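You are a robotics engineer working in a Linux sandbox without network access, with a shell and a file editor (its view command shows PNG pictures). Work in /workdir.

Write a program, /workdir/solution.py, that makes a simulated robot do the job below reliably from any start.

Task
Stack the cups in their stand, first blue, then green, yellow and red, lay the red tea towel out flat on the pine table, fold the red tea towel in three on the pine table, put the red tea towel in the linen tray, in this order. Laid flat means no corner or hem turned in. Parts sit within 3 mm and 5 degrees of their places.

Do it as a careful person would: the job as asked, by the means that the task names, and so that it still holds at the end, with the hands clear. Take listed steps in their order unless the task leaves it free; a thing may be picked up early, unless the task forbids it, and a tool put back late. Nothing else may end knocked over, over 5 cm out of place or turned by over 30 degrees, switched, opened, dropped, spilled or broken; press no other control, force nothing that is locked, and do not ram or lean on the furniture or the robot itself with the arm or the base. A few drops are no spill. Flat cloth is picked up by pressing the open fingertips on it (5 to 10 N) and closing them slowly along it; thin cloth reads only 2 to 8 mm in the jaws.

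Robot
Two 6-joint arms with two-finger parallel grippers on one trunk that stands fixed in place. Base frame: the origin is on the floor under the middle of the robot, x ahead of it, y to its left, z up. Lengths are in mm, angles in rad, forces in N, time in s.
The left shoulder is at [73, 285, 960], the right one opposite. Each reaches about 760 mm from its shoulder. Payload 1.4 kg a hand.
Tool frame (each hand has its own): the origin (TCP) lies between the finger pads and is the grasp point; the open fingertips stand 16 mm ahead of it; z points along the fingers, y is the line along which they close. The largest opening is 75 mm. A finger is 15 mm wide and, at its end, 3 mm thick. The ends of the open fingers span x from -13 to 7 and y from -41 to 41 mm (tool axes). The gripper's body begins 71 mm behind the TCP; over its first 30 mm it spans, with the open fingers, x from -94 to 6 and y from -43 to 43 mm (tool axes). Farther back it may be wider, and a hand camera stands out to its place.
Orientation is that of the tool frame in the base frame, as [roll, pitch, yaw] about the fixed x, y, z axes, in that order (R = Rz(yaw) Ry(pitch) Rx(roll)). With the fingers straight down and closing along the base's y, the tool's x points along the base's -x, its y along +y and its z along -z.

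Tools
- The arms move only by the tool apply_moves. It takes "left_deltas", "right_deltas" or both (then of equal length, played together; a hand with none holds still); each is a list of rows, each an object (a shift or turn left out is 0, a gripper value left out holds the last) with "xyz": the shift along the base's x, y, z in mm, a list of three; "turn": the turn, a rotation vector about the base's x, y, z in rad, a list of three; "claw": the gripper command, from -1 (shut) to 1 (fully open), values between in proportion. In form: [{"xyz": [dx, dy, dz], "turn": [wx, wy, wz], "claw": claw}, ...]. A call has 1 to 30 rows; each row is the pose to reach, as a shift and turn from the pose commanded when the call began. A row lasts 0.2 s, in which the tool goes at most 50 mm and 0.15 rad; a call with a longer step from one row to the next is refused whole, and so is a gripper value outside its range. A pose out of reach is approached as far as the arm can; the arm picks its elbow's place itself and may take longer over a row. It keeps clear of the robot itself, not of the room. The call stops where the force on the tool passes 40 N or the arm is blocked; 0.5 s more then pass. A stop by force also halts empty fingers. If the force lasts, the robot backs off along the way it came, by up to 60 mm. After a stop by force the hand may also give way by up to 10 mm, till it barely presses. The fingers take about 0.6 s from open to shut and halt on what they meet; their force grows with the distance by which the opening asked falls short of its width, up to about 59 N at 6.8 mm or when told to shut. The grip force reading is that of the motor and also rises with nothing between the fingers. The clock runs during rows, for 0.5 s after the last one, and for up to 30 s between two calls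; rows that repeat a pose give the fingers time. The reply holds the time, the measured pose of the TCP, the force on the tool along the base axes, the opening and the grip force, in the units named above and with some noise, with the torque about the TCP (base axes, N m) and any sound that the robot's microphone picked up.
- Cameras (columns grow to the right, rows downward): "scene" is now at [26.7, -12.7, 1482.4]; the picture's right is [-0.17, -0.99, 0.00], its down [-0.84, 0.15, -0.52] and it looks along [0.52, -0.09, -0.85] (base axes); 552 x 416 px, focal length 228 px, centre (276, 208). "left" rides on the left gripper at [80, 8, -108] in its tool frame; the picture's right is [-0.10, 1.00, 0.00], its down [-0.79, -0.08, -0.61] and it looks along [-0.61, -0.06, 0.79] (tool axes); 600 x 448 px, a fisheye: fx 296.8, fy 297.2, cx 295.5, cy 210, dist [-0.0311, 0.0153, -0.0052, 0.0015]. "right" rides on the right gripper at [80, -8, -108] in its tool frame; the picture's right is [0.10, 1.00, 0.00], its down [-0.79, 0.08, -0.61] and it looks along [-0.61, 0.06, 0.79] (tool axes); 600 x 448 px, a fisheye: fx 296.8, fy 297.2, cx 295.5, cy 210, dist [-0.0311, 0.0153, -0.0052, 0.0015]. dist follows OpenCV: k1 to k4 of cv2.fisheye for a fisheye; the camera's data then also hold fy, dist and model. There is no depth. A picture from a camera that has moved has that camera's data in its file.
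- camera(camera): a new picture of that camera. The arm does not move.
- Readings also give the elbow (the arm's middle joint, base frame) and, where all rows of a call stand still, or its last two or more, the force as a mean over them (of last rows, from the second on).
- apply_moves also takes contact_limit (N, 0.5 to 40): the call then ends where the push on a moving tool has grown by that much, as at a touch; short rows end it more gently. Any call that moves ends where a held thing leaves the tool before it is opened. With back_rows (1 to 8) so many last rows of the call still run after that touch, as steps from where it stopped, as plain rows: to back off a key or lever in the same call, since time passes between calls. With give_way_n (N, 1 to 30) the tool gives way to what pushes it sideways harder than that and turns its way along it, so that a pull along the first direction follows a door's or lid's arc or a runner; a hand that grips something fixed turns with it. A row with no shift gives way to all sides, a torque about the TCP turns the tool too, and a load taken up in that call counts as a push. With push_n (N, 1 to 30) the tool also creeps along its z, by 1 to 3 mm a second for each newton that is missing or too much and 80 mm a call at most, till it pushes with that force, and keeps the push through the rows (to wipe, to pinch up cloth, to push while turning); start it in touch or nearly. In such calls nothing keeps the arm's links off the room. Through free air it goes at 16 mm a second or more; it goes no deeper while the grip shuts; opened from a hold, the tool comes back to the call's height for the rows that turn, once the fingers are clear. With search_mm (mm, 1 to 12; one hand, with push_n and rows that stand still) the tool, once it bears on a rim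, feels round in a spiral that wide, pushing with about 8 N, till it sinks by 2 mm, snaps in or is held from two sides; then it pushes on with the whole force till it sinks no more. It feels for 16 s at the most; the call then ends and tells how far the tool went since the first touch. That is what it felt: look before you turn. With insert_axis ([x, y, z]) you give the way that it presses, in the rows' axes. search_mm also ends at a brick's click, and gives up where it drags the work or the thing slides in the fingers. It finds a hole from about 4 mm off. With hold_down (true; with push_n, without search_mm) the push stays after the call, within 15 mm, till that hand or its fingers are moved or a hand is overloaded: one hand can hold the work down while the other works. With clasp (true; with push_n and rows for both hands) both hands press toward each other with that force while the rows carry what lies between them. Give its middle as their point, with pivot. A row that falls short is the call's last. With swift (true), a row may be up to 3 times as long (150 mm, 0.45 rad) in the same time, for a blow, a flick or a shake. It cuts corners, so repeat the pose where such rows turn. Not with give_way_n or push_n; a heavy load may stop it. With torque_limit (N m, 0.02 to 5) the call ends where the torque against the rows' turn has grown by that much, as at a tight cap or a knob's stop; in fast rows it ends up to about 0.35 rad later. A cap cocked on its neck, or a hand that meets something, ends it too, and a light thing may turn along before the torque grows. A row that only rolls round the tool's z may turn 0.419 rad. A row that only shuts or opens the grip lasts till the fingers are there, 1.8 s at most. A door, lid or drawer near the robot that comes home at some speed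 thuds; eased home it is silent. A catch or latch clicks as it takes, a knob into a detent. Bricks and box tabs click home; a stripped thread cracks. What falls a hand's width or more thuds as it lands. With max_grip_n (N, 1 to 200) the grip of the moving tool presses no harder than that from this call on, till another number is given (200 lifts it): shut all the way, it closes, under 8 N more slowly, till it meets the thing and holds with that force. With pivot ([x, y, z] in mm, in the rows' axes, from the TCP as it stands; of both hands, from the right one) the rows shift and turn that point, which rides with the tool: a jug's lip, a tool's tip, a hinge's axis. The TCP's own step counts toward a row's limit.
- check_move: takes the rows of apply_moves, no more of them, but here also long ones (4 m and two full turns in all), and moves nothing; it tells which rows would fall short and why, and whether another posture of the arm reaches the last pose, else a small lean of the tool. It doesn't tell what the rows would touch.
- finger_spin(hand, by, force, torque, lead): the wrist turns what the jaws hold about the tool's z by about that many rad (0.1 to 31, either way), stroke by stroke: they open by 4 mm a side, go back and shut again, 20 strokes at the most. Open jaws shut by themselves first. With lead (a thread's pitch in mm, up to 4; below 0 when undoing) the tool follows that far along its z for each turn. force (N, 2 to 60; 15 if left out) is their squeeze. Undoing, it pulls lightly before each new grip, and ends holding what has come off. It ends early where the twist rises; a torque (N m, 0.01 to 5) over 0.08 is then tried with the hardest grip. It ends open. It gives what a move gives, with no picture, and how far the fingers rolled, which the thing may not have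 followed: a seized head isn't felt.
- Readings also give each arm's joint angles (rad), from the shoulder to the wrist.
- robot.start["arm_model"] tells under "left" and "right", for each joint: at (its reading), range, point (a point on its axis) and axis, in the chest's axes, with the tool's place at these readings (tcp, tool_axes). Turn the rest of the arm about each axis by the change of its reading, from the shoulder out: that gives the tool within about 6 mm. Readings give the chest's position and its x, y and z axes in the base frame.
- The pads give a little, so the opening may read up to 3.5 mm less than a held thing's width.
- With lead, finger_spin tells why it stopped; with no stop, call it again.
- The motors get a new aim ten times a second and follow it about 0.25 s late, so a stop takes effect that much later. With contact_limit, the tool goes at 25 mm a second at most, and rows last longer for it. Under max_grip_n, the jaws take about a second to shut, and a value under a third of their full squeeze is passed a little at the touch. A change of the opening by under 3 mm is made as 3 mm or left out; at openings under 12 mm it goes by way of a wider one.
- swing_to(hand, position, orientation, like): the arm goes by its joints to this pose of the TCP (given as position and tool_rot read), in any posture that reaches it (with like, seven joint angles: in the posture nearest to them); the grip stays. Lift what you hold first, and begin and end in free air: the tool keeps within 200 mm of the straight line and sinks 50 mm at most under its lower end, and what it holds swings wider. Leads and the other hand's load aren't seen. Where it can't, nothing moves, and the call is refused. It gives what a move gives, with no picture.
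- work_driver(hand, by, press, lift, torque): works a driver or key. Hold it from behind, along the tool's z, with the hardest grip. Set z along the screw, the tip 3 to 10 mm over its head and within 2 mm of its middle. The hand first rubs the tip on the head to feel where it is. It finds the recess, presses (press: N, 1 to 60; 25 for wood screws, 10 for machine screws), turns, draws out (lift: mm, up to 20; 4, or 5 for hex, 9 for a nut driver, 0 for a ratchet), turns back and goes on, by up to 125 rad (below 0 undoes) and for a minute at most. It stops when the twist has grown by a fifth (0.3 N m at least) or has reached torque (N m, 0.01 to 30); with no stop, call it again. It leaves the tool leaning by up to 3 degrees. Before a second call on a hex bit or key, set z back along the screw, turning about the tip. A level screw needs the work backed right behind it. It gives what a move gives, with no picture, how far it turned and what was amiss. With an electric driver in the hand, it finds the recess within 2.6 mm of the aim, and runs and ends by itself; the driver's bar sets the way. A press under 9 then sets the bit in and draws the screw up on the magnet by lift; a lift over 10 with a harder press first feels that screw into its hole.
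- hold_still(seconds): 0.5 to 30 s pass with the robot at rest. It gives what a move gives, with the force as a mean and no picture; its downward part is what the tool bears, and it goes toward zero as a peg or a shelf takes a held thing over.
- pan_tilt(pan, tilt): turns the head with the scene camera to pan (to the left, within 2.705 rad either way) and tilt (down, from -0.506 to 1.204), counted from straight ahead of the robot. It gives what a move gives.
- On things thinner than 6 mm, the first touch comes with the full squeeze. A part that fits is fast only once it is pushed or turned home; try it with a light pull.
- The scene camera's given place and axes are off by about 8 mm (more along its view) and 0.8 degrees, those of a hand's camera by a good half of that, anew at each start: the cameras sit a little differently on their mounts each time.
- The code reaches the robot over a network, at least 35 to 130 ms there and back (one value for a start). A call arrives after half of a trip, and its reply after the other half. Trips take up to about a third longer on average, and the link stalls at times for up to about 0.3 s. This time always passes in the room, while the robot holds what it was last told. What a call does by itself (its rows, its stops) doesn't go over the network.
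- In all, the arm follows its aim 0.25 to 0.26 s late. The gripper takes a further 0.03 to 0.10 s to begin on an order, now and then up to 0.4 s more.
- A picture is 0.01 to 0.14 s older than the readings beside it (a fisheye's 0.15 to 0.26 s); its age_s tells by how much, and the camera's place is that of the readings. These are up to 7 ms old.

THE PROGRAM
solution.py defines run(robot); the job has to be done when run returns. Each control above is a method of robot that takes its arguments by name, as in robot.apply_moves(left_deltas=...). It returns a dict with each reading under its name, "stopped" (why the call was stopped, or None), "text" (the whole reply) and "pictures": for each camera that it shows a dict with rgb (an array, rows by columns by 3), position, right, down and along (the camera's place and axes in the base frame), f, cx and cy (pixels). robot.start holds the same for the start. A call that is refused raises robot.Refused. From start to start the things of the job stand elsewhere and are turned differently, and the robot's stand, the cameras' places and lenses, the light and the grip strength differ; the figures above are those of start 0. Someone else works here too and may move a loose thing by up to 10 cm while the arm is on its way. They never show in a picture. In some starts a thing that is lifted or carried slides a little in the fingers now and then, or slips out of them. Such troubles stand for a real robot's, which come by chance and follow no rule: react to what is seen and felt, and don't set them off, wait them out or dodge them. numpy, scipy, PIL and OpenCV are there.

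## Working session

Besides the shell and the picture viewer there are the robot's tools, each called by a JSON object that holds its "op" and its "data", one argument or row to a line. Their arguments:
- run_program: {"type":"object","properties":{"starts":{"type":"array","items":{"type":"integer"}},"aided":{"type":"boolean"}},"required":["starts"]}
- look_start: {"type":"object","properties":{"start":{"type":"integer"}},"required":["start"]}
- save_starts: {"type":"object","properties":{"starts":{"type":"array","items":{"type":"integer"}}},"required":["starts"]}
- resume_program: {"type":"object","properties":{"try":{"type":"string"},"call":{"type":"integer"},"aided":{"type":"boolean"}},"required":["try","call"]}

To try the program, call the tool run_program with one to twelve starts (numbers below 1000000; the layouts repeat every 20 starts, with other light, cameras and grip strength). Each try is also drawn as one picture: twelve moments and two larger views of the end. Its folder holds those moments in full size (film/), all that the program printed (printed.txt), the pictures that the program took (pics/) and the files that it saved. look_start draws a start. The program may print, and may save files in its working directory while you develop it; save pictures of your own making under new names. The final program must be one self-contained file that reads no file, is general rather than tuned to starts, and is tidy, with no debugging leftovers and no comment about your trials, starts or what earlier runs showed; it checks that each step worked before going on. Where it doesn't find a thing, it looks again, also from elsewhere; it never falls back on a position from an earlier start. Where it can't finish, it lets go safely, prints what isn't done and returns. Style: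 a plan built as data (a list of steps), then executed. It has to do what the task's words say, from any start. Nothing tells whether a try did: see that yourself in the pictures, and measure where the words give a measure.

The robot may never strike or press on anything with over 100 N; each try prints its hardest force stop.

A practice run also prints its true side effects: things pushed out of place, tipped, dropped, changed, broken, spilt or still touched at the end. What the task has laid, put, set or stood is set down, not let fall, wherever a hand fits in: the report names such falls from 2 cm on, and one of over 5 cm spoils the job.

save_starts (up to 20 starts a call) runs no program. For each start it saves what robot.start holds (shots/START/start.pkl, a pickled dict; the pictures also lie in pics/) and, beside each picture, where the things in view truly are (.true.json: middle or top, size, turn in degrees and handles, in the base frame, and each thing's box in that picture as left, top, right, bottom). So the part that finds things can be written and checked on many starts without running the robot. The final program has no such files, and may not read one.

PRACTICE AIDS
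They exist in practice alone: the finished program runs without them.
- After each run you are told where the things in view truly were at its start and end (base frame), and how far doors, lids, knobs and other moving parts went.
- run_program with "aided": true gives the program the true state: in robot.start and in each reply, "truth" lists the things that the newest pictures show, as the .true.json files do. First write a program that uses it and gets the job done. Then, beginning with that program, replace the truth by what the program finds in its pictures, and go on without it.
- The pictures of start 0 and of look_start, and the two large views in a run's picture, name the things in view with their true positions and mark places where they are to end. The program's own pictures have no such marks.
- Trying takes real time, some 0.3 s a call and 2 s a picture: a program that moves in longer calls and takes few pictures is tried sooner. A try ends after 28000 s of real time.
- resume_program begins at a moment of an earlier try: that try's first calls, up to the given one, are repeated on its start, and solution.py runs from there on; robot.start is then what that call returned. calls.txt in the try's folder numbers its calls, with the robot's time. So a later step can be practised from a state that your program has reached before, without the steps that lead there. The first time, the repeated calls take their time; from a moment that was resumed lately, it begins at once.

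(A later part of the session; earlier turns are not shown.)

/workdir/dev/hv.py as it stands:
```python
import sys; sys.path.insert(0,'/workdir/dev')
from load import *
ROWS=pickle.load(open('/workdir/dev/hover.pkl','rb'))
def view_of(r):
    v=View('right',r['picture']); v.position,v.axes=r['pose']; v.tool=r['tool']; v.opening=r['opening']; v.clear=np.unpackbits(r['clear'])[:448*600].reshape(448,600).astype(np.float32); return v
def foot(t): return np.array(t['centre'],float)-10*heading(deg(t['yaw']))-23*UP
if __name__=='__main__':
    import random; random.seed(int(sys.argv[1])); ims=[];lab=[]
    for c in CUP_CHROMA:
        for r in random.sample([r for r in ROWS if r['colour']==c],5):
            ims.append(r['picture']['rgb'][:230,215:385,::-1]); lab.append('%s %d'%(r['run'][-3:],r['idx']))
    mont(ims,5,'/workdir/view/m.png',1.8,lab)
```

```bash
cd /workdir; cat src/e_room.py src/f_motion.py src/g_worker.py
```

```text
# ---------------------------------------------------------------- free space

CELL, HEAP_TOP = 4.0, 84.0
MOUNT_FRONT, MOUNT_TOP, ROOM_LEFT = 140.0, 925.0, 660.0
CUP_HULL = np.vstack([rings(((12, 0), (22, 0), (27, 7), (27, 46), (14, 46)), 36), HANDLE_LINE + [2.5, 0, 2.5]])


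@lru_cache(maxsize=None)
def hand_points(opening):
    """Points all over the hand, in tool axes."""
    points = np.vstack([lattice(part, 10.0) for part in gripper_parts(opening)])
    return points[np.unique(np.round(points / 5), axis=0, return_index=True)[1]]


def carried(pose, points):
    return pose[0] + points @ pose[1].T


def cloth_mask(view):
    """1 where the picture shows red things, the towel's pale stripes included."""
    red = cv2.morphologyEx((redness(view) > 0.2).astype(np.float32), cv2.MORPH_OPEN, np.ones((2, 2), np.uint8))
    size = 15 if view.fisheye else 7
    return cv2.morphologyEx(red, cv2.MORPH_CLOSE, cv2.getStructuringElement(cv2.MORPH_ELLIPSE, (size, size)))


class Room:
    """Where the things on the table are, and the space that they leave for the hands.

    cups holds the loose cups; stacked tells, for those in the stand, the gap that the handle is in."""

    def __init__(self, table):
        self.table, self.board, self.tray, self.stand = table, None, None, None
        self.cups, self.stacked = {}, {}
        self.grid = Slab(np.array([450.0, 0.0]), 0.0, np.array([500.0, 850.0]), TABLE_Z).grid(CELL)
        self.heap = np.zeros(self.grid.shape[:2])

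    def seat(self, gap, height):
        """A cup on the stand's axis with its handle in the given gap between the wires."""
        return Body(at_height(self.stand.position, TABLE_Z + height), rot_z(self.stand.yaw + gap * np.pi / 2))

    def pile(self):
        return {colour: self.seat(gap, seat_height(storey)) for storey, (colour, gap) in enumerate(self.stacked.items())}

    def all_cups(self):
        return {**self.cups, **self.pile()}

    def move_stand(self, stand):
        """Takes over a new place of the stand, unless it only repeats what closer looks have shown."""
        old = self.stand or stand
        turn = wrap(4 * (stand.yaw - old.yaw)) / 4
        moved = length(level(stand.position - old.position)) > 7 or abs(turn) > deg(10)
        self.stand = Body(stand.position, rot_z(old.yaw + turn)) if moved else old

    def cells(self, points):
        index = np.round((points[..., :2] - self.grid[0, 0, :2]) / CELL).astype(int)
        return tuple(np.moveaxis(np.clip(index, 0, np.array(self.heap.shape) - 1), -1, 0))

    def floor(self, points):
        """Height of the table, the board or the tray's floor under points."""
        on_board, in_tray = (slab is not None and slab.outside(points) < 0 for slab in (self.board, self.tray))
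        return np.where(on_board, BOARD_TOP, np.where(in_tray, TRAY_FLOOR, TABLE_Z))

    def heights(self, without=(), margin=8.0, wary=False):
        """Map of how high things stand, each widened by the margin; with wary, wherever the stand
        may have been moved to counts as taken."""
        heights = np.where(self.table.outside(self.grid) < 0, self.floor(self.grid), 0.0)
        heights[self.table.local(self.grid)[..., 0] > TABLE_HALF[0] + 10] = 2000
        heights[self.grid[..., 1] > ROOM_LEFT] = 2000
        heights[(self.grid[..., 0] < MOUNT_FRONT) & (np.abs(self.grid[..., 1]) < 400)] = MOUNT_TOP
        if self.tray and "tray" not in without:
            outside = self.tray.outside(self.grid)
            heights[outside < 6] = np.where(outside > -14, TRAY_TOP, TRAY_FLOOR)[outside < 6]
        if "towel" not in without:
            heights = np.maximum(heights, np.where(self.heap > 0, TABLE_Z + self.heap, 0))
        solids = [cup.world(CUP_HULL) for colour, cup in self.cups.items() if colour not in without]
        if self.stand and "stand" not in without:
            solids += [cup.world(CUP_HULL) for cup in self.pile().values()]
            near = length(level(self.grid - self.stand.position)) < (STAND_RADIUS + 100 if wary else STAND_RADIUS - 2)
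            heights[near] = np.maximum(heights[near], TABLE_Z + max(STAND_HEIGHT, seat_height(len(self.stacked)) + 7))
        for points in solids:
            np.maximum.at(heights, self.cells(points), points[:, 2])
        reach = int(round(margin / CELL))
        return cv2.dilate(heights, cv2.getStructuringElement(cv2.MORPH_ELLIPSE, (2 * reach + 1,) * 2))

    def clearance(self, heights, points):
        """How far the points stay above everything."""
        return float((points[..., 2] - heights[self.cells(points)]).min())

    def find_heap(self, views):
        """Carves the towel's heap out of the views, as a map of heights."""
        layers, on_table = np.arange(4.0, HEAP_TOP, 8.0), self.table.outside(self.grid) < 30
        red, seen = np.zeros((2, len(layers), on_table.sum()))
        for view in views:
            clear, cloth = clear_of(view, [cup.world(CUP_HULL) for cup in self.all_cups().values()]), cloth_mask(view)
            for index, height in enumerate(layers):
                pixels = view.project(self.grid[on_table] + height * UP)
                shown = sample(clear, pixels) > 0.99
                red[index] += shown * sample(cloth, pixels)
                seen[index] += shown
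        self.heap[:] = 0
        self.heap[on_table] = (((red > 0.8 * seen) & (seen >= 2)) * (layers[:, None] + 4)).max(0)
        self.heap *= largest(ndimage.binary_opening(self.heap > 0, iterations=2))


def largest(mask):
    """The largest connected part of a mask, its holes filled."""
    labels, count = ndimage.label(mask)
    if not count:
        return mask > 0
    return ndimage.binary_fill_holes(labels == 1 + np.bincount(labels.ravel())[1:].argmax())


# ---------------------------------------------------------------- motion

ROW_SHIFT, ROW_TURN, CALL_ROWS = 48.0, 0.145, 30


def reading(reply, hand):
    return (np.array(reply[hand + "_position"], float),
            Rotation.from_euler("xyz", reply[hand + "_tool_rot"]).as_matrix())


class Arm:
    """One arm's state. Joint angles are as read; poses are in the world."""

    def __init__(self, hand, reply, calibration):
        self.hand, self.calibration = hand, calibration
        self.aim = reading(reply, hand)
        self.lag = {1: JOINT_FRICTION.copy(), -1: -JOINT_FRICTION}
        self.claw = 1.0
        self.yaw = inverse(hand, *self.aim)[0]
        self.read(reply)
        self.goal = self.q

    def drag(self, motor, play):
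        """The arm follows the shoulder's upright joint only once the play in it is used up."""
        self.yaw = np.clip(self.yaw, motor - play, motor + play)

    def read(self, reply):
        self.reading = reading(reply, self.hand)
        self.q = inverse(self.hand, *self.reading)
        self.drag(self.q[0], SHOULDER_PLAY)
        self.q[0] = self.yaw
        self.opening = float(reply[self.hand + "_opening"])
        self.force = np.array(reply[self.hand + "_contact_force"], float)

    def pose_at(self, q):
        return self.calibration.pose(self.hand, q)

    @property
    def pose(self):
        return self.pose_at(self.q)

    def solve(self, pose):
        return self.calibration.readings(self.hand, pose)

    def reaches(self, pose, margin=0.03):
        return joint_margin(self.solve(pose)) > margin

    def line(self, poses, step):
        """Joint angles along straight lines through the poses, from where the arm was last sent."""
        track, last = [], self.pose_at(self.goal)
        for pose in poses:
            count = max(length(pose[0] - last[0]) / step, length(turn_of(pose[1] @ last[1].T)) * 250 / step)
            track += [self.solve(between(last, pose, t)) for t in np.linspace(0, 1, int(count) + 2)[1:]]
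            last = pose
        return track

    def aims(self, track):
        """Joint aims that make the joints follow the track in spite of their friction."""
        aims, at, way = [], self.q.copy(), np.zeros(6)
        lead = inverse(self.hand, *self.aim) - self.q
        for q in track:
            moves = np.abs(q - at) > 0.0006
            way = np.where(moves, np.sign(q - at), way)
            at = np.where(moves, q, at)
            lead = np.where(way > 0, self.lag[1], np.where(way < 0, self.lag[-1], lead))
            aims.append(np.clip(at + lead, JOINT_LOW - [0, 0, 0.1, 0, 0, 0] + 0.004, JOINT_HIGH - 0.004))
        return aims, way

    def learn(self, way):
        """Updates each joint's lag from where it came to rest."""
        lag = inverse(self.hand, *self.aim) - self.q
        for sign in (1, -1):
            change = np.where(way == sign, np.clip(lag - self.lag[sign], -0.015, 0.015), 0)
            self.lag[sign] = np.clip(self.lag[sign] + change, -0.06, 0.06)
            self.lag[-sign] = self.lag[-sign] + 0.5 * change
        middle = (self.lag[1] + self.lag[-1]) / 2
        half = np.clip((self.lag[1] - self.lag[-1]) / 2, 0.4 * JOINT_FRICTION, 2.2 * JOINT_FRICTION)
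        self.lag = {1: middle + half, -1: middle - half}


class Rig:
    """The robot: moves in world poses and takes calibrated pictures."""

    def __init__(self, robot):
        self.robot = robot
        self.calibration = Calibration()
        self.arms = {hand: Arm(hand, robot.start, self.calibration) for hand in HANDS}
        self.stopped = None

    def read(self, reply):
        for arm in self.arms.values():
            arm.read(reply)
        self.stopped = reply["stopped"]

    def look(self, name):
        picture = self.robot.camera(camera=name)["pictures"][name]
        return self.calibration.finish(View(name, picture, self.arms.get(name)))

    def send(self, aims, claws=None, **options):
        """Plays lists of joint aims, one list for each hand that moves. False if it was cut short."""
        count = max(map(len, aims.values()))
        poses = {h: [self.arms[h].aim] + [forward(h, a[min(i, len(a) - 1)]) for i in range(count)]
                 for h, a in aims.items()}
        rows = []
        for i in range(count):
            parts = max(max(length(p[i + 1][0] - p[i][0]) / ROW_SHIFT,
                            length(turn_of(p[i + 1][1] @ p[i][1].T)) / ROW_TURN) for p in poses.values())
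            for share in np.linspace(0, 1, int(parts) + 2)[1:]:
                rows.append({h: (between(p[i], p[i + 1], share),
                                 claws[h][min(i, len(claws[h]) - 1)] if claws and h in claws else None)
                             for h, p in poses.items()})
        for first in range(0, len(rows), CALL_ROWS):
            if not self.call(rows[first:first + CALL_ROWS], options):
                return False
        return True

    def call(self, rows, options):
        deltas = {}
        for hand in rows[0]:
            for row in rows:
                self.arms[hand].drag(inverse(hand, *row[hand][0])[0], JOINT_FRICTION[0])
            position, axes = self.arms[hand].aim
            deltas[hand + "_deltas"] = [
                {"xyz": (pose[0] - position).tolist(), "turn": turn_of(pose[1] @ axes.T).tolist(),
                 **({} if claw is None else {"claw": float(claw)})} for pose, claw in (row[hand] for row in rows)]
        self.read(self.robot.apply_moves(**deltas, **options))
        short = False
        for hand, (pose, claw) in rows[-1].items():
            arm = self.arms[hand]
            arm.aim, arm.claw = pose, arm.claw if claw is None else claw
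            short = short or np.abs(inverse(hand, *pose) - arm.q).max() > 0.2
        if self.stopped or short:
            for hand in rows[0]:
                self.resume(self.arms[hand])
        return not (self.stopped or short)

    def resume(self, arm):
        """After a stop the robot's own aim is unknown: a swing to where the arm is sets it anew."""
        position, axes = arm.reading
        arm.aim, arm.goal = (position, axes), arm.q
        stopped = self.stopped
        try:
            self.read(self.robot.swing_to(hand=arm.hand, position=position.tolist(),
                                          orientation=Rotation.from_matrix(axes).as_euler("xyz").tolist()))
        except self.robot.Refused:
            pass
        self.stopped = stopped

    def follow(self, tracks, claws=None, free=True):
        """Moves along joint tracks; free tells that nothing but friction holds the hands back."""
        planned = {hand: self.arms[hand].aims(track + track[-1:]) for hand, track in tracks.items()}
        for hand, track in tracks.items():
            self.arms[hand].goal = track[-1]
        done = self.send({hand: aims for hand, (aims, _) in planned.items()}, claws)
        if done and free:
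            for hand, (_, way) in planned.items():
                self.arms[hand].learn(way)
        return done

    def move(self, hand, *poses, step=28.0, claw=None, free=True):
        """Straight lines through the poses, step mm a row."""
        return self.follow({hand: self.arms[hand].line(poses, step)}, None if claw is None else {hand: [claw]}, free)

    def settle(self, hand, tolerance=1.2, tries=3):
        """Corrects what friction left between the arm and its goal."""
        arm = self.arms[hand]
        for _ in range(tries):
            (position, axes), (goal, goal_axes) = arm.pose, arm.pose_at(arm.goal)
            if length(position - goal) < tolerance and length(turn_of(axes @ goal_axes.T)) < 0.008 * tolerance:
                return
            self.follow({hand: [arm.goal]})


# ---------------------------------------------------------------- looking round and getting about

SURVEY = (((300, -330, 1000), 0, 15), ((340, -290, 875), 0, 25), ((330, -300, 1120), 0, 40), ((470, -300, 990), 0, 48),
          ((390, -260, 975), 55, 20), ((370, -380, 975), -50, 15), ((300, -170, 975), 20, 0), ((255, -290, 975), 0, 0))
OUTLOOKS = ((0, 0, 0), (10, 60, 35), (-30, -50, 60))
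PARK = ((250, -450, 980), -35, 12)
LIMB = 42.0 * np.array([[0, 0, -1], [0.8, 0, -0.6], [-0.8, 0, -0.6], [0, 0.8, -0.6], [0, -0.8, -0.6]])


def sided(hand, position, yaw, lean):
    """A pose given for the right hand, in degrees, or its mirror image for the left."""
    side = 1 if hand == "right" else -1
    return np.array(position, float) * [1, side, 1], tool(side * deg(yaw), deg(lean))


def shifted(pose, shift):
    return pose[0] + shift, pose[1]


def within_limits(q):
    return np.clip(q, JOINT_LOW + 0.04, JOINT_HIGH - 0.04)


def joint_line(hand, start, end):
    way = length(forward(hand, end)[0] - forward(hand, start)[0])
    return list(np.linspace(start, end, int(max(np.abs(end - start).max() / 0.11, way / 36)) + 2)[1:])


class Worker:
    """Keeps track of the room and takes the hands through it."""

    def __init__(self, robot):
        self.rig = Rig(robot)
        self.arms = self.rig.arms
        self.room = None

    def tour(self, poses, outlook):
        """Pictures of both hands' cameras from poses that lie above everything on the table,
        moved by the outlook, and last one of the scene camera with the hands parked."""
        views = []
        for pose in [(np.add(position, outlook), yaw, lean) for position, yaw, lean in poses] + [PARK]:
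            goals = {hand: within_limits(arm.solve(sided(hand, *pose))) for hand, arm in self.arms.items()}
            self.rig.follow({hand: joint_line(hand, self.arms[hand].goal, q) for hand, q in goals.items()})
            views += [self.rig.look(hand) for hand in HANDS]
        return views + [self.rig.look("scene")]

    def calibrate(self):
        """Finds the table, corrects arms and cameras against it, and takes stock of what is on it."""
        self.rig.read(self.rig.robot.pan_tilt(pan=0.0, tilt=1.02))
        for outlook in OUTLOOKS:
            views = self.tour(SURVEY, outlook)
            table = best_rectangle(views[-1], views[-1].features(), np.array([510.0, 0.0]), (420, 720), TABLE_HALF,
                                   TABLE_Z, deg(np.arange(-8, 8.1, 1)))
            agree = self.rig.calibration.solve(views, table)
            trace("AGREE", *agree.values())
            if min(agree.values()) > 0.2:
                break
        else:
            raise Failure("the cameras do not agree on the table")
        self.room = Room(table)
        if self.take_stock(views):
            self.search(OUTLOOKS[::-1])

    def take_stock(self, views):
        """Finds all things in the views of a tour; returns the names of those that are not seen."""
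        room, table = self.room, self.room.table
        room.board = find_board(views[-1], table) or room.board
        tray = first(find_tray(view, table, 0.7 if view.fisheye else 0.4) for view in views[::-1])
        room.tray = tray or room.tray
        cups = {colour: find_cup(colour, views, table) for colour in CUP_CHROMA if colour not in room.stacked}
        hidden = [cup.world(CUP_BODY) for cup in cups.values() if cup]
        stand = first(find_stand(views, table, hidden, list(CUP_CHROMA)[:len(room.stacked) + more]) for more in (0, 1))
        if stand:
            room.move_stand(stand)
            for colour in list(cups)[:1]:
                if shows_cup(views, colour, room.seat(0, seat_height(len(room.stacked))).position):
                    room.stacked[colour] = min(range(4), key=lambda gap: room.seat(gap, 0).axes[0, 0])
                    del cups[colour]
        room.cups = {colour: cup for colour, cup in cups.items() if cup}
        room.find_heap(views)
        for colour, cup in room.cups.items(): trace("found", colour, cup, cup.sure)
        trace("STOCK", room.stand, list(room.stacked))
        things = {"tray": tray, "stand": stand, **{colour + " cup": cup for colour, cup in cups.items()}}
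        return [name for name, thing in things.items() if thing is None]

    def search(self, outlooks=OUTLOOKS):
        """Finds all things anew, looking from other places too where one of them is not seen."""
        for outlook in outlooks:
            self.park()
            missing = self.take_stock(self.tour(SURVEY[3:], outlook))
            if not missing:
                return
        raise Failure("not to be seen: " + ", ".join(missing))

    def stand_moves(self, view):
        """None if the scene camera shows the stand in its place, else the spots where it may be now."""
        room = self.room
        spots = stand_spots([view], room.table, list(room.stacked))
        trace("standspots", np.array([spot - room.stand.position for spot in spots]))
        away = unit(level(room.stand.position - view.position))
        shifts = [level(spot - room.stand.position) for spot in spots]
        return None if any(length(shift - 0.45 * (shift @ away) * away) < 17 for shift in shifts) else spots

    def all_in_place(self):
        """Whether the scene camera shows the loose cups, the heap and the stand where they are thought to be."""
        room, view = self.room, self.rig.look("scene")
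        room.board = find_board(view, room.table) or room.board
        heap = room.grid[room.heap > 0] + room.heap[room.heap > 0][:, None] / 2 * UP
        return (all([shows_cup([view], colour, upright(cup).position, 0.42) for colour, cup in room.cups.items()])
                and view.look(cloth_mask(view), heap).sum() > 0.7 * len(heap) and self.stand_moves(view) is None)

    def follow_stock(self, view):
        """Follows, with the scene camera, the tray, the board and the pile of cups."""
        room = self.room
        room.tray = find_tray(view, room.table, 0.85) or room.tray
        room.board = find_board(view, room.table) or room.board
        spots = self.stand_moves(view)
        if room.stacked and spots:
            room.move_stand(replace(room.stand, position=spots[0]))

    def body_points(self, hand, q, points):
        """World points of the hand, of what it holds (points, in tool axes) and of the forearm."""
        elbow, wrist, centre = chain(hand, q)[0][2:5] + self.rig.calibration.shift[hand]
        arm = np.vstack([np.linspace(centre, wrist, 4), np.linspace(wrist, elbow, 10)])
        return np.vstack([carried(self.arms[hand].pose_at(q), points), (arm[:, None] + LIMB).reshape(-1, 3)])

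    def fits(self, hand, pose, heights, points, gap=4.0, margin=0.07):
        """Whether the hand reaches a pose and has room there."""
        q = self.arms[hand].solve(pose)
        return joint_margin(q) > margin and self.room.clearance(heights, self.body_points(hand, q, points)) > gap

    def route(self, hand, pose, without=(), load=None, wary=True):
        """Joint track that rises, crosses as low as is clear, and comes down on the pose."""
        arm = self.arms[hand]
        heights, points = self.room.heights(without, 16.0, wary), hand_points(75.0)
        points = points if load is None else np.vstack([points, load])
        ends = arm.pose_at(arm.goal), pose
        for top in np.arange(min(end[0][2] for end in ends), 1150, 12.0):
            lifts = [[within_limits(arm.solve((at_height(position, z), axes)))
                      for z in np.linspace(position[2], max(position[2], top), int(max(top - position[2], 0) / 24) + 2)]
                     for position, axes in ends]
            across = [lifts[0][-1]] + joint_line(hand, lifts[0][-1], lifts[1][-1])
            fine = np.linspace(across[0], across[-1], 3 * len(across))
            if all(self.room.clearance(heights, self.body_points(hand, q, points)) > 12 for q in fine):
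                return lifts[0][1:] + across + lifts[1][::-1]
        raise Failure("no free way for the %s hand" % hand)

    def travel(self, hand, pose, claw=None, **options):
        if not self.rig.follow({hand: self.route(hand, pose, **options)}, None if claw is None else {hand: [claw]}):
            raise Slip("the %s hand was stopped on its way" % hand)

    def park(self, hands=HANDS):
        """Takes the open hands out of the scene camera's view of the table."""
        for _ in range(3):
            away = [hand for hand in hands if length(self.arms[hand].pose[0] - sided(hand, *PARK)[0]) > 30]
            if away:
                self.rig.follow({hand: self.route(hand, sided(hand, *PARK)) for hand in away}, {hand: [1.0] for hand in away})

    def grip(self, hand, claw, force=200.0):
        """Works the fingers with the arm at rest; returns the opening."""
        self.rig.call([{hand: (self.arms[hand].aim, claw)}] * 3, {"max_grip_n": force})
        return self.arms[hand].opening
```

```bash
cd /workdir; cat dev/harness.py; cat dev/e14.py dev/e16.py dev/e15.py dev/e12.py; cat src/l_plan.py; cat dev/edit.py
```

```text
import pickle as _pk, os as _os, copy as _copy, sys as _sys, traceback as _tb
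np.set_printoptions(precision=2,suppress=True,linewidth=200)
SPY=[None]
def _plain(x):
    if isinstance(x,(Body,Slab)): return (type(x).__name__,{k:_plain(v) for k,v in x.__dict__.items()})
    if isinstance(x,dict): return {k:_plain(v) for k,v in x.items()}
    return _copy.deepcopy(x)
def _unplain(x):
    if isinstance(x,tuple) and len(x)==2 and isinstance(x[0],str) and x[0] in('Body','Slab','Cup'): return globals()[x[0]](**x[1])
    if isinstance(x,dict): return {k:_unplain(v) for k,v in x.items()}
    return x
class Spy:
    """dev only: records every call, and the worker's state after it"""
    def __init__(s,robot):
        s._r=robot; s.start=robot.start; s.Refused=robot.Refused; s.log=open('log.pk2','wb'); _pk.dump((0,'start',{},robot.start),s.log); s.limit=1e9; s.n=0; s.truth=robot.start.get('truth'); s.w=None; s.states={}; s.extra={}
        SPY[0]=s; s.file=open('trace.txt','w'); s.clock=0
    def snap(s):
        w=s.w
        if w is None or w.room is None: return
        s.states[s.n]=dict(cal=_plain(w.rig.calibration.__dict__),arms={h:_plain({k:v for k,v in a.__dict__.items() if k!='calibration'}) for h,a in w.arms.items()},
            room=_plain({k:v for k,v in w.room.__dict__.items() if k not in('grid','heap')}),heap=tuple(i.astype(np.int16) for i in np.nonzero(w.room.heap))+(w.room.heap[w.room.heap>0].astype(np.uint8),),extra=_plain(s.extra))
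    def __getattr__(s,name):
        f=getattr(s._r,name)
        def call(**kw):
            s.snap(); s.n+=1
            
            if s.clock>s.limit: raise KeyboardInterrupt
            r=f(**kw); _pk.dump((s.n,name,kw,r),s.log); s.clock=r.get('clock',s.clock)
            if r.get('truth') and r.get('pictures'): s.truth=r['truth']
            if r.get('stopped'): trace('[stopped]',r['stopped'][:150])
            return r
        return call
    def save(s):
        s.snap(); s.log.close(); _pk.dump(s.states,open('states.pkl','wb')); s.file.close()
        if s.w and s.w.room: _pk.dump((s.w.rig.calibration.__dict__,s.w.room.table.__dict__),open('cal2.pkl','wb'))
def begin(robot,run=None,call=None):
    spy=Spy(robot)
    if run: spy.start=_pk.load(open('/workdir/runs/013_start12/log.pkl','rb'))[0][2] if 'left_position' not in robot.start else robot.start
    w=spy.w=Worker(spy)
    if run:
        st=_pk.load(open('/workdir/runs/%s/states.pkl'%run,'rb'))[call]; spy.n=call; spy.extra=_unplain(st['extra'])
        w.rig.calibration.__dict__.update(st['cal'])
        for h in HANDS: w.arms[h].__dict__.update(st['arms'][h])
        room=_unplain(st['room']); w.room=Room(room['table']); w.room.__dict__.update(room); w.room.heap[st['heap'][:2]]=st['heap'][2]
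    return spy,w
def guarded(spy,f):
    try: f()
    except Failure as e: print('FAIL',e); trace('FAIL',e)
    except KeyboardInterrupt: print('TIME LIMIT'); trace('FAIL','time limit')
    except Exception: print(_tb.format_exc()[-1500:])
    finally:
        import resource; trace('END','MB',resource.getrusage(resource.RUSAGE_SELF).ru_maxrss//1024,'cpu',resource.getrusage(resource.RUSAGE_SELF).ru_utime); spy.save()
def T(name): return [t for t in SPY[0].truth or [] if name in t['name']]
def err(rig,h):
    a=rig.arms[h]; p,R=a.pose; g,G=a.pose_at(a.goal)
    return 'pos %s err %s rot %s F %s open %.1f'%(p.round(1),(p-g).round(1),np.degrees(turn_of(R@G.T)).round(1),a.force,a.opening)
def _dots(im,px,col,s=1,o=(0,0),r=1):
    for u in (np.asarray(px).reshape(-1,2)-o+.5)*s-.5:
        if np.all(np.abs(u)<5000): cv2.circle(im,tuple(np.round(u*8).astype(int)),int(r*8),col,-1,cv2.LINE_AA,3)
def _b(b): return '%s y%.0f t%.1f m%.2f'%(b.position.round(1),np.degrees(b.yaw),np.degrees(b.tilt),b.match)
def trace(tag,*a):
    n=SPY[0].n if SPY[0] else 0
    views=[x for x in a if isinstance(x,View)]
    print(n,'%.0fs'%SPY[0].clock,tag,*[_b(x) if isinstance(x,Body) else (str(x.round(1)).replace('\n','') if isinstance(x,np.ndarray) else round(x,2) if isinstance(x,float) else x) for x in a if not isinstance(x,View)],file=SPY[0].file,flush=True)
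    if views and tag=='side':
        v=views[0]; B=[x for x in a if isinstance(x,Body)]; c=np.round(v.project((B[0].position+B[2].position)/2+20*UP)).astype(int); o=np.clip(c-[70,100],0,[460,248])
        im=cv2.resize(v.rgb[o[1]:o[1]+200,o[0]:o[0]+140,::-1],None,fx=3,fy=3,interpolation=cv2.INTER_CUBIC); cup=replace(B[1],position=B[1].position+B[0].world(CUP_MIDDLE)-B[1].world(CUP_MIDDLE))
        _dots(im,outline(v,cup.world(CUP_BODY),30)[1],(255,255,255),3,o); _dots(im,outline(v,B[3].world(CUP_WALL if B[2].position[2]>742 else STAND_DISC),30)[1],(255,0,255),3,o)
        cv2.imwrite('t%03d_side.jpg'%n,im[::-1,::-1])
    if views and tag in('see','both'):
        v=views[0]; im=cv2.resize(v.rgb[...,::-1],None,fx=2,fy=2,interpolation=cv2.INTER_CUBIC); B=[x for x in a if isinstance(x,Body)]
        _dots(im,outline(v,B[1].world(CUP_BODY),40)[1],(255,255,255),2); _dots(im,v.project(B[1].world(HANDLE_LINE)),(255,0,255),2); _dots(im,v.project(B[1].world(CUP_MOUTH[::3])),(255,255,0),2)
        if tag=='both': _dots(im,v.project(B[3].world(wire_points(np.arange(151,0,-10.)))),(255,0,255),2); _dots(im,v.project(B[3].world(STAND_DISC[:48:2])),(255,0,0),2)
        cv2.imwrite('t%03d_%s.jpg'%(n,tag),im[:600,200:1000])
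START=int((_os.getcwd().split('start')[-1]).split('_')[0]) if 'start' in _os.getcwd() else int(_os.environ.get('V',0))
FAKE='fake' in _sys.argv[0]
def truth_text():
    t=T('towel') if SPY[0] else None
    if not t: return ''
    t=t[0]; c=np.array(t['own_corners'],float)
    return 'TRUE %.2f top %d %s sides %s'%(t['lies_open'],t['top_z'],str(c.round().astype(int).tolist()).replace(' ',''),length(c-np.roll(c,-1,0)).round().astype(int))
def run(robot):
    spy,w=begin(robot); spy.limit=1500
    def f():
        plan=make_plan(w); undone=execute(plan); print('undone',undone)
        if len(undone)>3 and w.room and w.room.stand and w.room.tray: print('undone',execute(plan[5:]))
    guarded(spy,f)
def run(robot):
    spy,w=begin(robot); spy.limit=800
    def f():
        print('undone',execute(make_plan(w)[:5])); w.park(); w.rig.look('scene')
    guarded(spy,f)
CASES={139:('032_start139',119,'yellow',2),131:('032_start131',112,'yellow',1),138:('032_start138',62,'blue',1),103:('031_start103',133,'green',2)}
def run(robot):
    run_,call,colour,gap=CASES[START]
    spy,w=begin(robot,run_,call)
    def f():
        s=Stacker(w,None); cup=upright(w.room.cups[colour]); arm=s.arm
        grip=(cup.local(arm.pose[0])*[1,0,1],HANDLE_GRIP[1]); s.held=colour,grip,HANDLE_WIDTHS
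        if GRIPN: w.rig.call([{'right':(arm.aim,-1.0)}]*2,{'max_grip_n':GRIPN})
        print('opening',arm.opening,'cup',cup.position.round(),np.degrees(cup.yaw).round())
        w.rig.move('right',shifted(arm.pose,30*UP),step=10.0)
        try:
            w.travel('right',pose_on(w.room.seat(gap,HOVER+10),grip),without={colour},load=load_of(grip))
            v=w.rig.look('right'); held=s.see_held(v); print('held',held.match,grip_of(held,v.tool)[0],np.degrees(turn_of(grip_of(held,v.tool)[1]@grip[1].T)))
            return
        except Slip as e: print(e,arm.pose[0].round())
        w.rig.robot.hold_still(seconds=2); w.park(); w.rig.look('scene')
        print([(t['centre'],t['tilt']) for t in T('stacking')])
    guarded(spy,f)
def run(robot):
    spy,w=begin(robot,'013_start12',27) if FAKE else begin(robot)
    def f():
        plan=make_plan(w); print(execute(plan[5:] if FAKE else plan[:1]+plan[5:]))
    guarded(spy,f)


# ---------------------------------------------------------------- the plan

class Step(NamedTuple):
    """A part of the job. Its action checks its own result. After a mishap, clear sets down what is
    held and takes the hands away; redo names the step from which the work can be taken up again."""
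    name: str
    action: Callable
    clear: Callable = None
    redo: str = None


def make_plan(worker):
    launderer = Launderer(worker)
    stacker = Stacker(worker, launderer.shift_aside)
    spread = "lay the towel out flat"
    return [Step("find the things on the table", worker.calibrate),
            *[Step("stack the %s cup" % colour, partial(stacker.stack, colour), stacker.clear) for colour in CUP_CHROMA],
            Step(spread, launderer.spread, launderer.put_down),
            Step("fold the towel in three", launderer.fold, launderer.put_down, spread),
            Step("put the towel in the tray", launderer.put_away, launderer.put_down, spread)]


def attempt(name, action):
    """Does an action; returns what went wrong, or None."""
    try:
        action()
    except Exception as trouble:
        print("Could not %s: %s" % (name, trouble))
        trace("TROUBLE", name, trouble, "" if isinstance(trouble, Failure) else _tb.format_exc())
        return trouble
    trace("DONE", name)
    return None


def execute(plan, setbacks=4):
    """Does the steps in their order; returns the names of those that are left undone."""
    names, index = [step.name for step in plan], 0
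    while index < len(plan):
        step = plan[index]
        trouble = attempt(step.name, step.action)
        if trouble is None:
            index += 1
            continue
        stuck = step.clear and attempt("clear the hands", step.clear)
        if stuck or not (isinstance(trouble, Slip) and step.redo and setbacks):
            break
        index, setbacks = names.index(step.redo), setbacks - 1
    return names[index:]


def run(robot):
    undone = execute(make_plan(Worker(robot)))
    print("Not done: " + "; ".join(undone) if undone else "The job is done.")
def sub(path, old, new):
    path='/workdir/'+path; s=open(path).read(); assert s.count(old)==1, (path, s.count(old), old[:70]); open(path,'w').write(s.replace(old,new))
def between(path, start, end, new):
    path='/workdir/'+path; s=open(path).read(); assert s.count(start)==1,(path,start,s.count(start)); a=s.index(start); b=s.index(end,a+1) if end else len(s); open(path,'w').write(s[:a]+new+s[b:])
```

```bash
cd /workdir; cat dev/hv5.py; echo ------; cat dev/sv9.py; echo -----; cat dev/bv3.py; echo ----; cat dev/offs.py; cat runs/040_start161/trace.txt | cut -c1-220 | sed -n 1,120p
```

```text
from hv import *
E=[];M=[]
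for r in ROWS[::2]:
    v=view_of(r); seat=Body(at_height(r['prior'],TABLE_Z),rot_z(r['prior_yaw'])); held=Body(r['held'],seat.axes)
    k=list(CUP_CHROMA).index(r['colour'])
    if len(r['pile'])<k or (k and r['pile'][k-1]['tilt']>1): continue
    true=seat.axes.T@(np.array(r['stand']['centre'])-foot(r['cup']))
    if length(true[:2])>12: continue
    pile=[seat.world(CUP_BODY+seat_height(i)*UP) for i in range(k)]; row=[k]; sh=box(np.arange(-9,9.1,1.5),np.arange(-9,9.1,.5),[0]); tu=deg(np.arange(-6,6.1,1.5))[:,None]*UP
    clear=clear_of(v,[held.world(CUP_BODY)]+[seat.world(CUP_MOUTH+seat_height(k-1)*UP)]*(k>0)); v.clear=clear_of(v,[held.world(CUP_BODY)])
    for f,t in((lambda s:wire_scores(v,s,clear),tu if not k else tu[4:5]),(lambda s:wire_scores(v,s,clear),tu),(lambda s:distant_wire_scores(v,s,pile),tu)):
        st=fit_wires(seat,sh,t,f); e=seat.axes.T@(st.position-held.position)-true; row+=[*e[:2],np.degrees(wrap(4*(st.yaw-deg(r['stand']['yaw']))))/4]
    e=[0,0]
    if k:
        c=fit_cup(Body(seat.world(seat_height(k-1)*UP),seat.axes),list(CUP_CHROMA)[k-1],v,10.,.03); e=seat.axes.T@(c.world(CUP_HEIGHT*UP)-held.position-foot(r['pile'][k-1])+foot(r['cup']))
    E.append(row+[*e[:2]])
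E=np.array(E)
for k in range(4): e=E[E[:,0]==k][:,1:]; print(k,len(e),'med',np.median(e,0),'\n     sd ',e.std(0))
------
from sv2 import *
E=[]
for r in ROWS:
    if r['stage']!=1: continue
    v=view_of(r); cups=bodies(r); v.clear=clear_of(v,[carried(r['right'][0],p) for p in gripper_parts(r['right'][1])[:5]]); k=len(cups)-1
    stand=Body(at_height(r['model'][0],TABLE_Z),rot_z(r['model'][1])); t0=time.time(); res=off_axis(v,stand,cups); _,_,_,cup,wires,disc,off=TR[-1]
    aside=np.cross(unit(level(stand.position-v.position)),UP); true=(foot(r['pile'][k])-r['stand']['centre'])@aside
    print(r['run'],r['colour'],'true %.1f err %.1f'%(true,off-true),'m %.2f %.2f %.2f'%(cup.match,wires.match,disc.match),'yaw err %.1f'%(np.degrees(wrap(4*(wires.yaw-deg(r['stand']['yaw']))))/4),'%.1fs'%(time.time()-t0)); E.append(off-true)
print(np.mean(E),np.std(E))
-----
from bv import *
A=[]
for r in ROWS:
    v=view_of(r); seat=Body(r['seat'][0],rot_z(r['seat'][1])); t0=time.time(); lean,sc=mouth_lean(seat,v); t=np.degrees(lean[:2])
    if r['pile'][-1]['tilt']: print(r['run'][-3:],r['colour'][0],r['pile'][-1]['tilt'],t.round(1),'%.2f'%sc)
    else: A.append([*t,sc])
print(np.mean(A,0),np.std(A,0),np.min(A,0),np.max(A,0),time.time()-t0)
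----
import sys; sys.path.insert(0,'/workdir/dev')
from load import *
A=[]
for pat in sys.argv[1:]:
  for d in sorted(glob.glob('/workdir/runs/%s*'%pat)):
    run=d.split('/')[-1]; log=read_log(run)
    T=[e[2]['truth'] for e in log if e and e[2].get('truth') and e[2].get('pictures') and sum('stacking' in t['name'] or 'stand' in t['name'] for t in e[2]['truth'])==5]
    if not T: continue
    T=T[-1]; s=[t for t in T if 'stand' in t['name']][0]; C=sorted([t for t in T if 'stacking' in t['name']],key=lambda t:t['centre'][2])
    if not A: print(s,C[0])
    if C[-1]['centre'][2]<880: continue
    o=[(rot_z(-deg(c['yaw']))@(np.array(c['centre'])-s['centre']))[:2]-[10,0] for c in C]; A.append(o)
    print(run,' '.join('(%+.1f %+.1f)'%tuple(x) for x in o),[c['tilt'] for c in C],[round((c['yaw']-s['yaw']+45)%90-45) for c in C],'MAX %.1f'%length(np.array(o)).max())
A=np.array(A); print(A.mean(0),A.std(0))
29 28s AGREE 0.91 0.86 0.8
29 28s cup_at blue [ 552.2 -546.1  740. ] 0.92 [0.97, 0.98, 0.99, 0.99, 0.99, 0.99, 0.99, 0.99, 1.0]
29 28s cup_at green [ 368.2 -434.   740. ] 0.96 [0.88, 0.97, 0.97, 1.0, 1.0, 1.0, 1.0]
29 28s cup_at yellow [ 348.4 -210.   740. ] 0.93 [0.88, 0.93, 0.95, 0.96, 0.97, 0.97, 0.98, 0.99, 1.0]
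29 28s cup_at red [ 412.1 -570.   740. ] 0.95 [0.98, 0.99, 0.99, 1.0, 1.0, 1.0]
29 28s stand_at [ 585.3 -291.1  740. ] [ 587.3 -289.1  737.2] y0 t0.0 m0.94 [ 597.5 -289.2  738.5] y-0 t0.0 m0.96 [ 589.7 -290.9  738. ] y-0 t0.0 m0.93 [ 591.8 -293.7  738.5] y0 t0.0 m1.00 [ 591.2 -292.6  738.8] y0 t0.0 
29 28s fill blue [0.0, 0.0, 0.0, 0.0, 0.0, 0.0, 0.0, 0.0, 0.0, 0.0, 0.0, 0.0, 0.0, 0.0, 0.0]
29 28s found blue [ 558.4 -551.   741.5] y76 t3.6 m0.92 True
29 28s found green [ 365.6 -431.8  747.1] y-98 t1.6 m0.96 True
29 28s found yellow [ 346.5 -208.2  741.5] y-78 t2.3 m0.93 True
29 28s found red [ 419.1 -574.9  744.4] y-38 t1.9 m0.95 False
29 28s STOCK [ 591.2 -290.9  738.5] y4 t0.0 m0.96 []
29 28s DONE find the things on the table
30 28s fill blue [0.92]
30 28s fill green [0.86]
30 28s fill yellow [0.66]
30 28s fill red [0.92]
30 28s standspots [[  -5.8   -0.2    1.5] [-128.9 -147.1    1.5] [-249.  -258.1    1.5]]
30 28s ADVANCE blue 2 []
32 53s see blue [ 558.4 -551.   741.5] y76 t3.6 m0.92 [ 555.3 -548.   742.7] y76 t2.1 m0.96 True
34 58s shut 53.2 [ 0.8  2.2 32.7]
36 63s down 53.2 [-1.8  0.4 -2.4]
39 66s see blue [ 567.2 -547.1  740. ] y129 t0.0 m0.92 [ 567.9 -548.4  743.8] y127 t1.5 m0.98 True
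41 71s fill blue [0.88]
41 71s fill green [0.86]
41 71s fill yellow [0.66]
41 71s fill red [0.92]
41 71s standspots [[  -5.8   -0.2    1.5] [-128.9 -147.1    1.5] [-249.  -258.1    1.5]]
41 71s ADVANCE blue 2 []
43 76s see blue [ 568.5 -548.1  743.8] y127 t0.0 m0.98 [ 573.  -546.7  740.6] y127 t1.9 m0.99 True
45 78s see blue [ 573.7 -547.   740.6] y127 t0.0 m0.99 [ 574.9 -551.1  740.3] y127 t1.1 m0.89 True
49 85s shut 5.3 [42.2 -0.  31.8]
51 92s LOOKOUT [ 556.3 -121.4  891.9]
53 98s held 0.94 [47.2  0.4 34.2] [-0.3 -1.4 -0. ] 1
53 98s both  [ 593.1 -292.3  907. ] y-176 t0.7 m0.94 [ 593.1 -292.3  907. ] y-176 t0.7 m0.94 [ 591.2 -290.9  738.5] y4 t0.0 m0.96 [ 593.8 -291.1  740. ] y-178 t0.0 m0.43 [-2.6  0.5 -0. ]
54 98s side blue [ 593.1 -292.3  907. ] y-176 t0.7 m0.00 [ 590.3 -305.   908.7] y-176 t0.7 m0.90 [ 593.8 -291.1  740. ] y-178 t0.0 m0.00 [ 592.3 -290.7  737.2] y-178 t0.0 m0.94 [ 1.3  0.  -3. ] [0.7 0.2 0. ]
56 102s lower 123.0 [-0.6  0.2  1.4] [-1.5 -0.6  0.2]
57 105s lower 21.0 [ 0.5 -2.  -0.5] [-0.1  0.5  0.5]
59 105s side blue [ 592.  -289.2  760.5] y-178 t0.2 m0.00 [ 589.  -298.6  760.2] y-177 t3.5 m0.92 [ 592.6 -291.2  740. ] y-178 t0.0 m0.00 [ 591.6 -292.1  739.7] y-178 t0.0 m0.96 [ 1.4 -0.   0.2] [-1.8 -3.   0. ]
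60 107s lower 16.0 [-0.5  0.6 -0.3] [ 1.3  0.8 -0.2]
61 108s lower 7.0 [-0.8 -0.7  1.6] [-2.2  0.2  0.9]
62 108s side blue [ 591.9 -290.6  748.8] y-178 t0.3 m0.00 [ 585.1 -298.5  749.4] y-178 t3.4 m0.84 [ 591.1 -291.2  740. ] y-178 t0.0 m0.00 [ 594.3 -292.1  740.2] y-178 t0.0 m0.98 [-2.8  0.   0.7] [-1.5 -3.1  0. ]
64 110s side blue [ 591.1 -291.2  746.2] y-178 t0.0 m0.00 [ 582.4 -292.5  749.1] y-178 t2.2 m0.83 [ 591.1 -291.2  740. ] y-178 t0.0 m0.00 [ 595.7 -296.4  739.4] y-178 t0.0 m0.96 [-2.1  0.   2.3] [-1.4 -1.7  0. ]
67 113s side blue [ 591.1 -291.2  746.2] y-178 t0.0 m0.00 [ 589.3 -299.6  746. ] y-178 t1.8 m0.85 [ 591.1 -291.2  740. ] y-178 t0.0 m0.00 [ 590.8 -292.1  740.5] y-178 t0.0 m0.96 [0.7 0.  1. ] [-1.6 -0.8  0. ]
67 113s see blue [ 591.1 -291.2  746. ] y-178 t0.0 m0.00 [ 592.  -290.2  745.9] y-178 t2.2 m0.84 [-1.  -1.  -0.1]
68 116s DONE stack the blue cup
70 122s fill green [0.87]
70 122s fill yellow [0.65]
70 122s fill red [0.92]
70 122s tinge [ 580.3 -290.1  740. ] []
70 122s standspots [[-10.8   1.1   0. ]]
70 122s ADVANCE green 2 []
72 128s see green [ 365.6 -431.8  747.1] y-98 t1.6 m0.96 [ 361.1 -428.4  751.7] y-98 t2.5 m0.82 True
75 133s shut 53.2 [-0.3 -2.  33.6]
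77 140s down 53.2 [ 1.4 -0.7  3.7]
80 143s see green [ 447.2 -467.   748. ] y157 t0.0 m0.96 [ 449.5 -465.7  751.8] y157 t1.8 m0.82 True
82 147s fill green [0.87]
82 147s fill yellow [0.66]
82 147s fill red [0.92]
82 147s tinge [ 580.3 -290.1  740. ] []
82 147s standspots [[-10.8   1.1   0. ]]
82 147s ADVANCE green 2 []
84 152s see green [ 450.2 -466.1  751.7] y157 t0.0 m0.82 [ 454.9 -468.1  749.7] y157 t1.8 m1.00 True
86 155s see green [ 455.7 -468.2  749.7] y157 t0.0 m1.00 [ 457.9 -470.3  747.6] y157 t1.7 m0.92 True
90 161s shut 5.3 [46.6 -0.  27.3]
92 167s LOOKOUT [ 576.6 -147.3  891.9]
95 175s held 0.9 [48.8  0.2 28.4] [ 0.1 -1.3 -0. ] 1
95 175s both  [ 592.9 -291.3  914.9] y-178 t1.1 m0.90 [ 592.9 -291.3  914.9] y-178 t1.1 m0.90 [ 591.1 -291.2  740. ] y2 t0.0 m0.00 [ 595.  -289.8  740. ] y-178 t0.0 m0.36 [-3.9 -1.3 -0. ]
95 175s fill blue [1.0]
96 175s side green [ 592.9 -291.3  914.9] y-178 t1.1 m0.00 [ 598.5 -288.8  921.8] y-178 t1.4 m0.57 [ 593.  -289.8  746. ] y-178 t0.0 m0.00 [ 592.1 -289.3  745.6] y-178 t1.2 m0.40 [ 0.9 -0.  -0.2] [1.3 0.6 0. ]
98 178s lower 123.0 [-0.5  0.1  1. ] [ 0.1 -0.5  0.6]
99 180s lower 60.0 [-0.5 -0.2  1.2] [0.6 0.3 1. ]
101 180s side green [ 592.6 -289.6  801.2] y-178 t0.1 m0.00 [ 590.4 -293.3  804.2] y-178 t0.6 m0.42 [ 592.1 -289.9  746. ] y-178 t0.0 m0.00 [ 592.2 -290.2  748.8] y-178 t1.0 m0.79 [0.9 0.  3. ] [-0.  -0.6  0. ]
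102 182s lower 55.0 [-0.8  0.   0.4] [ 0.3 -0.1  0.4]
103 183s lower 46.0 [-0.9 -0.5  1.5] [ 0.7 -0.2  0.8]
104 183s side green [ 592.1 -289.4  790.5] y-178 t0.5 m0.00 [ 582.5 -290.7  795.2] y-178 t3.9 m0.62 [ 591.2 -289.9  746. ] y-178 t0.0 m0.00 [ 592.4 -290.6  746.5] y-178 t0.4 m0.41 [-0.9  0.   0.7] [3.7 1.2 0. ]
106 185s side green [ 591.2 -289.9  788. ] y-178 t0.0 m0.00 [ 587.3 -290.6  790.9] y-178 t2.3 m0.94 [ 591.2 -289.9  746. ] y-178 t0.0 m0.00 [ 592.  -290.8  746.4] y-178 t0.3 m0.65 [-0.5 -0.   0.8] [-2.2 -0.7  0. ]
109 188s side green [ 591.2 -289.9  788. ] y-178 t0.0 m0.00 [ 589.3 -292.8  790.3] y-178 t1.7 m0.91 [ 591.2 -289.9  746. ] y-178 t0.0 m0.00 [ 591.3 -290.6  746.2] y-178 t0.1 m0.74 [ 0.3 -0.   0.4] [-1.6 -0.5  0. ]
109 188s see green [ 591.2 -289.9  785. ] y-178 t0.0 m0.00 [ 600.2 -288.3  784.2] y-178 t1.7 m0.81 [-9.  -1.3 -0.8]
110 190s DONE stack the green cup
113 198s fill yellow [0.65]
113 198s fill red [0.92]
113 198s tinge [ 580.3 -290.1  740. ] [0.6]
113 198s standspots [[-10.9  -0.2   0. ]]
113 198s ADVANCE yellow 2 []
115 204s see yellow [ 346.5 -208.2  741.5] y-78 t2.3 m0.93 [ 347.4 -209.8  743.4] y-78 t2.0 m0.90 True
117 208s shut 53.2 [-0.2  1.3 33.4]
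119 215s down 53.2 [ 1.2 -0.7  2.3]
122 218s see yellow [ 607.4 -147.1  740. ] y-139 t0.0 m0.93 [ 607.8 -147.1  742. ] y-139 t1.2 m0.93 True
124 225s fill yellow [0.88]
124 225s fill red [0.92]
124 225s tinge [ 580.3 -290.1  740. ] [0.61]
124 225s standspots [[-10.9  -0.2   0. ]]
124 225s ADVANCE yellow 2 []
126 230s see yellow [ 608.3 -147.   742. ] y-139 t0.0 m0.93 [ 613.9 -144.4  738.3] y-139 t1.4 m0.95 True
128 233s see yellow [ 614.4 -144.2  738.3] y-139 t0.0 m0.95 [ 614.3 -145.7  739.7] y-139 t1.1 m0.83 True
130 237s shut 5.3 [44.5  0.  29.3]
132 243s LOOKOUT [ 576.7 -146.   891.9]
135 250s held 0.94 [47.6  0.1 30.6] [-0.  -0.9 -0. ] 1
135 250s both  [ 592.  -288.7  906.4] y-178 t0.6 m0.94 [ 592.  -288.7  906.4] y-178 t0.6 m0.94 [ 591.2 -289.9  740. ] y2 t0.0 m0.00 [ 593.4 -290.9  740. ] y-178 t0.0 m0.39 [-2.2  1.1 -0. ]
135 250s fill green [0.98]
136 250s side yellow [ 592.  -288.7  906.4] y-178 t0.6 m0.00 [ 600.  -287.9  911.8] y-178 t1.6 m0.77 [ 592.3 -291.   785. ] y-178 t0.0 m0.00 [ 593.5 -290.   784.5] y-178 t1.3 m0.53 [-1.4  0.  -0.5] [1.5 0.4 0. ]
138 254s lower 123.0 [-4.   0.9  5.2] [-0.3  1.1  0.7]
139 256s lower 99.0 [-0.3  0.1 -1.6] [-0.2  0.7  1.1]
141 256s side yellow [ 594.  -291.   837.4] y-178 t0.1 m0.00 [ 591.8 -292.4  839.9] y-178 t1.2 m0.79 [ 593.7 -290.9  785. ] y-178 t0.0 m0.00 [ 592.8 -293.4  787.3] y-178 t0.4 m0.86 [1.6 0.  2.8] [1.  0.5 0. ]
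143 258s lower 94.0 [ 0.7 -0.7  0.1] [ 2.8 -1.2 -1.6]
144 259s lower 85.0 [-0.5  0.8  2.3] [-0.3 -0.1  0.2]
145 259s side yellow [ 592.6 -291.8  830.1] y-178 t0.4 m0.00 [ 587.  -295.2  832. ] y-178 t4.6 m0.81 [ 592.1 -291.   785. ] y-178 t0.0 m0.00 [ 597.6 -293.5  787.3] y-178 t0.7 m0.65 [-4.3 -0.   2.8] [3.8 2.6 0. ]
147 261s side yellow [ 592.1 -291.   826.8] y-178 t0.0 m0.00 [ 587.4 -295.4  828. ] y-178 t0.6 m0.92 [ 592.1 -291.   785. ] y-178 t0.0 m0.00 [ 597.  -292.4  787.2] y-178 t0.3 m0.97 [-4.1 -0.   2.6] [-0.6 -0.   0. ]
150 264s side yellow [ 592.1 -291.   826.8] y-178 t0.0 m0.00 [ 588.9 -296.8  827.6] y-178 t1.1 m0.85 [ 592.1 -291.   785. ] y-178 t0.0 m0.00 [ 596.6 -292.4  786.9] y-178 t0.4 m0.90 [-3.6 -0.   2.3] [-0.6  0.9  0. ]
150 264s see yellow [ 592.1 -291.   824. ] y-178 t0.0 m0.00 [ 601.4 -288.7  823.4] y-178 t1.9 m0.92 [-9.4 -2.  -0.6]
151 266s DONE stack the yellow cup
154 273s fill red [0.92]
154 273s tinge [ 584.3 -290.1  740. ] [0.63, 0.41]
154 273s standspots [[-7.8  0.8  0. ]]
154 273s ADVANCE red 2 []
156 278s see red [ 419.1 -574.9  744.4] y-38 t1.9 m0.95 [ 410.9 -563.8  749.4] y-50 t2.7 m0.88 True
158 284s see red [ 411.7 -564.4  749.4] y-50 t0.0 m0.88 [ 411.1 -565.9  751.1] y-54 t3.0 m0.79 True
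161 289s shut 53.5 [ 1.2  0.5 36.2]
164 298s down 53.5 [0.2 0.6 4.4]
```

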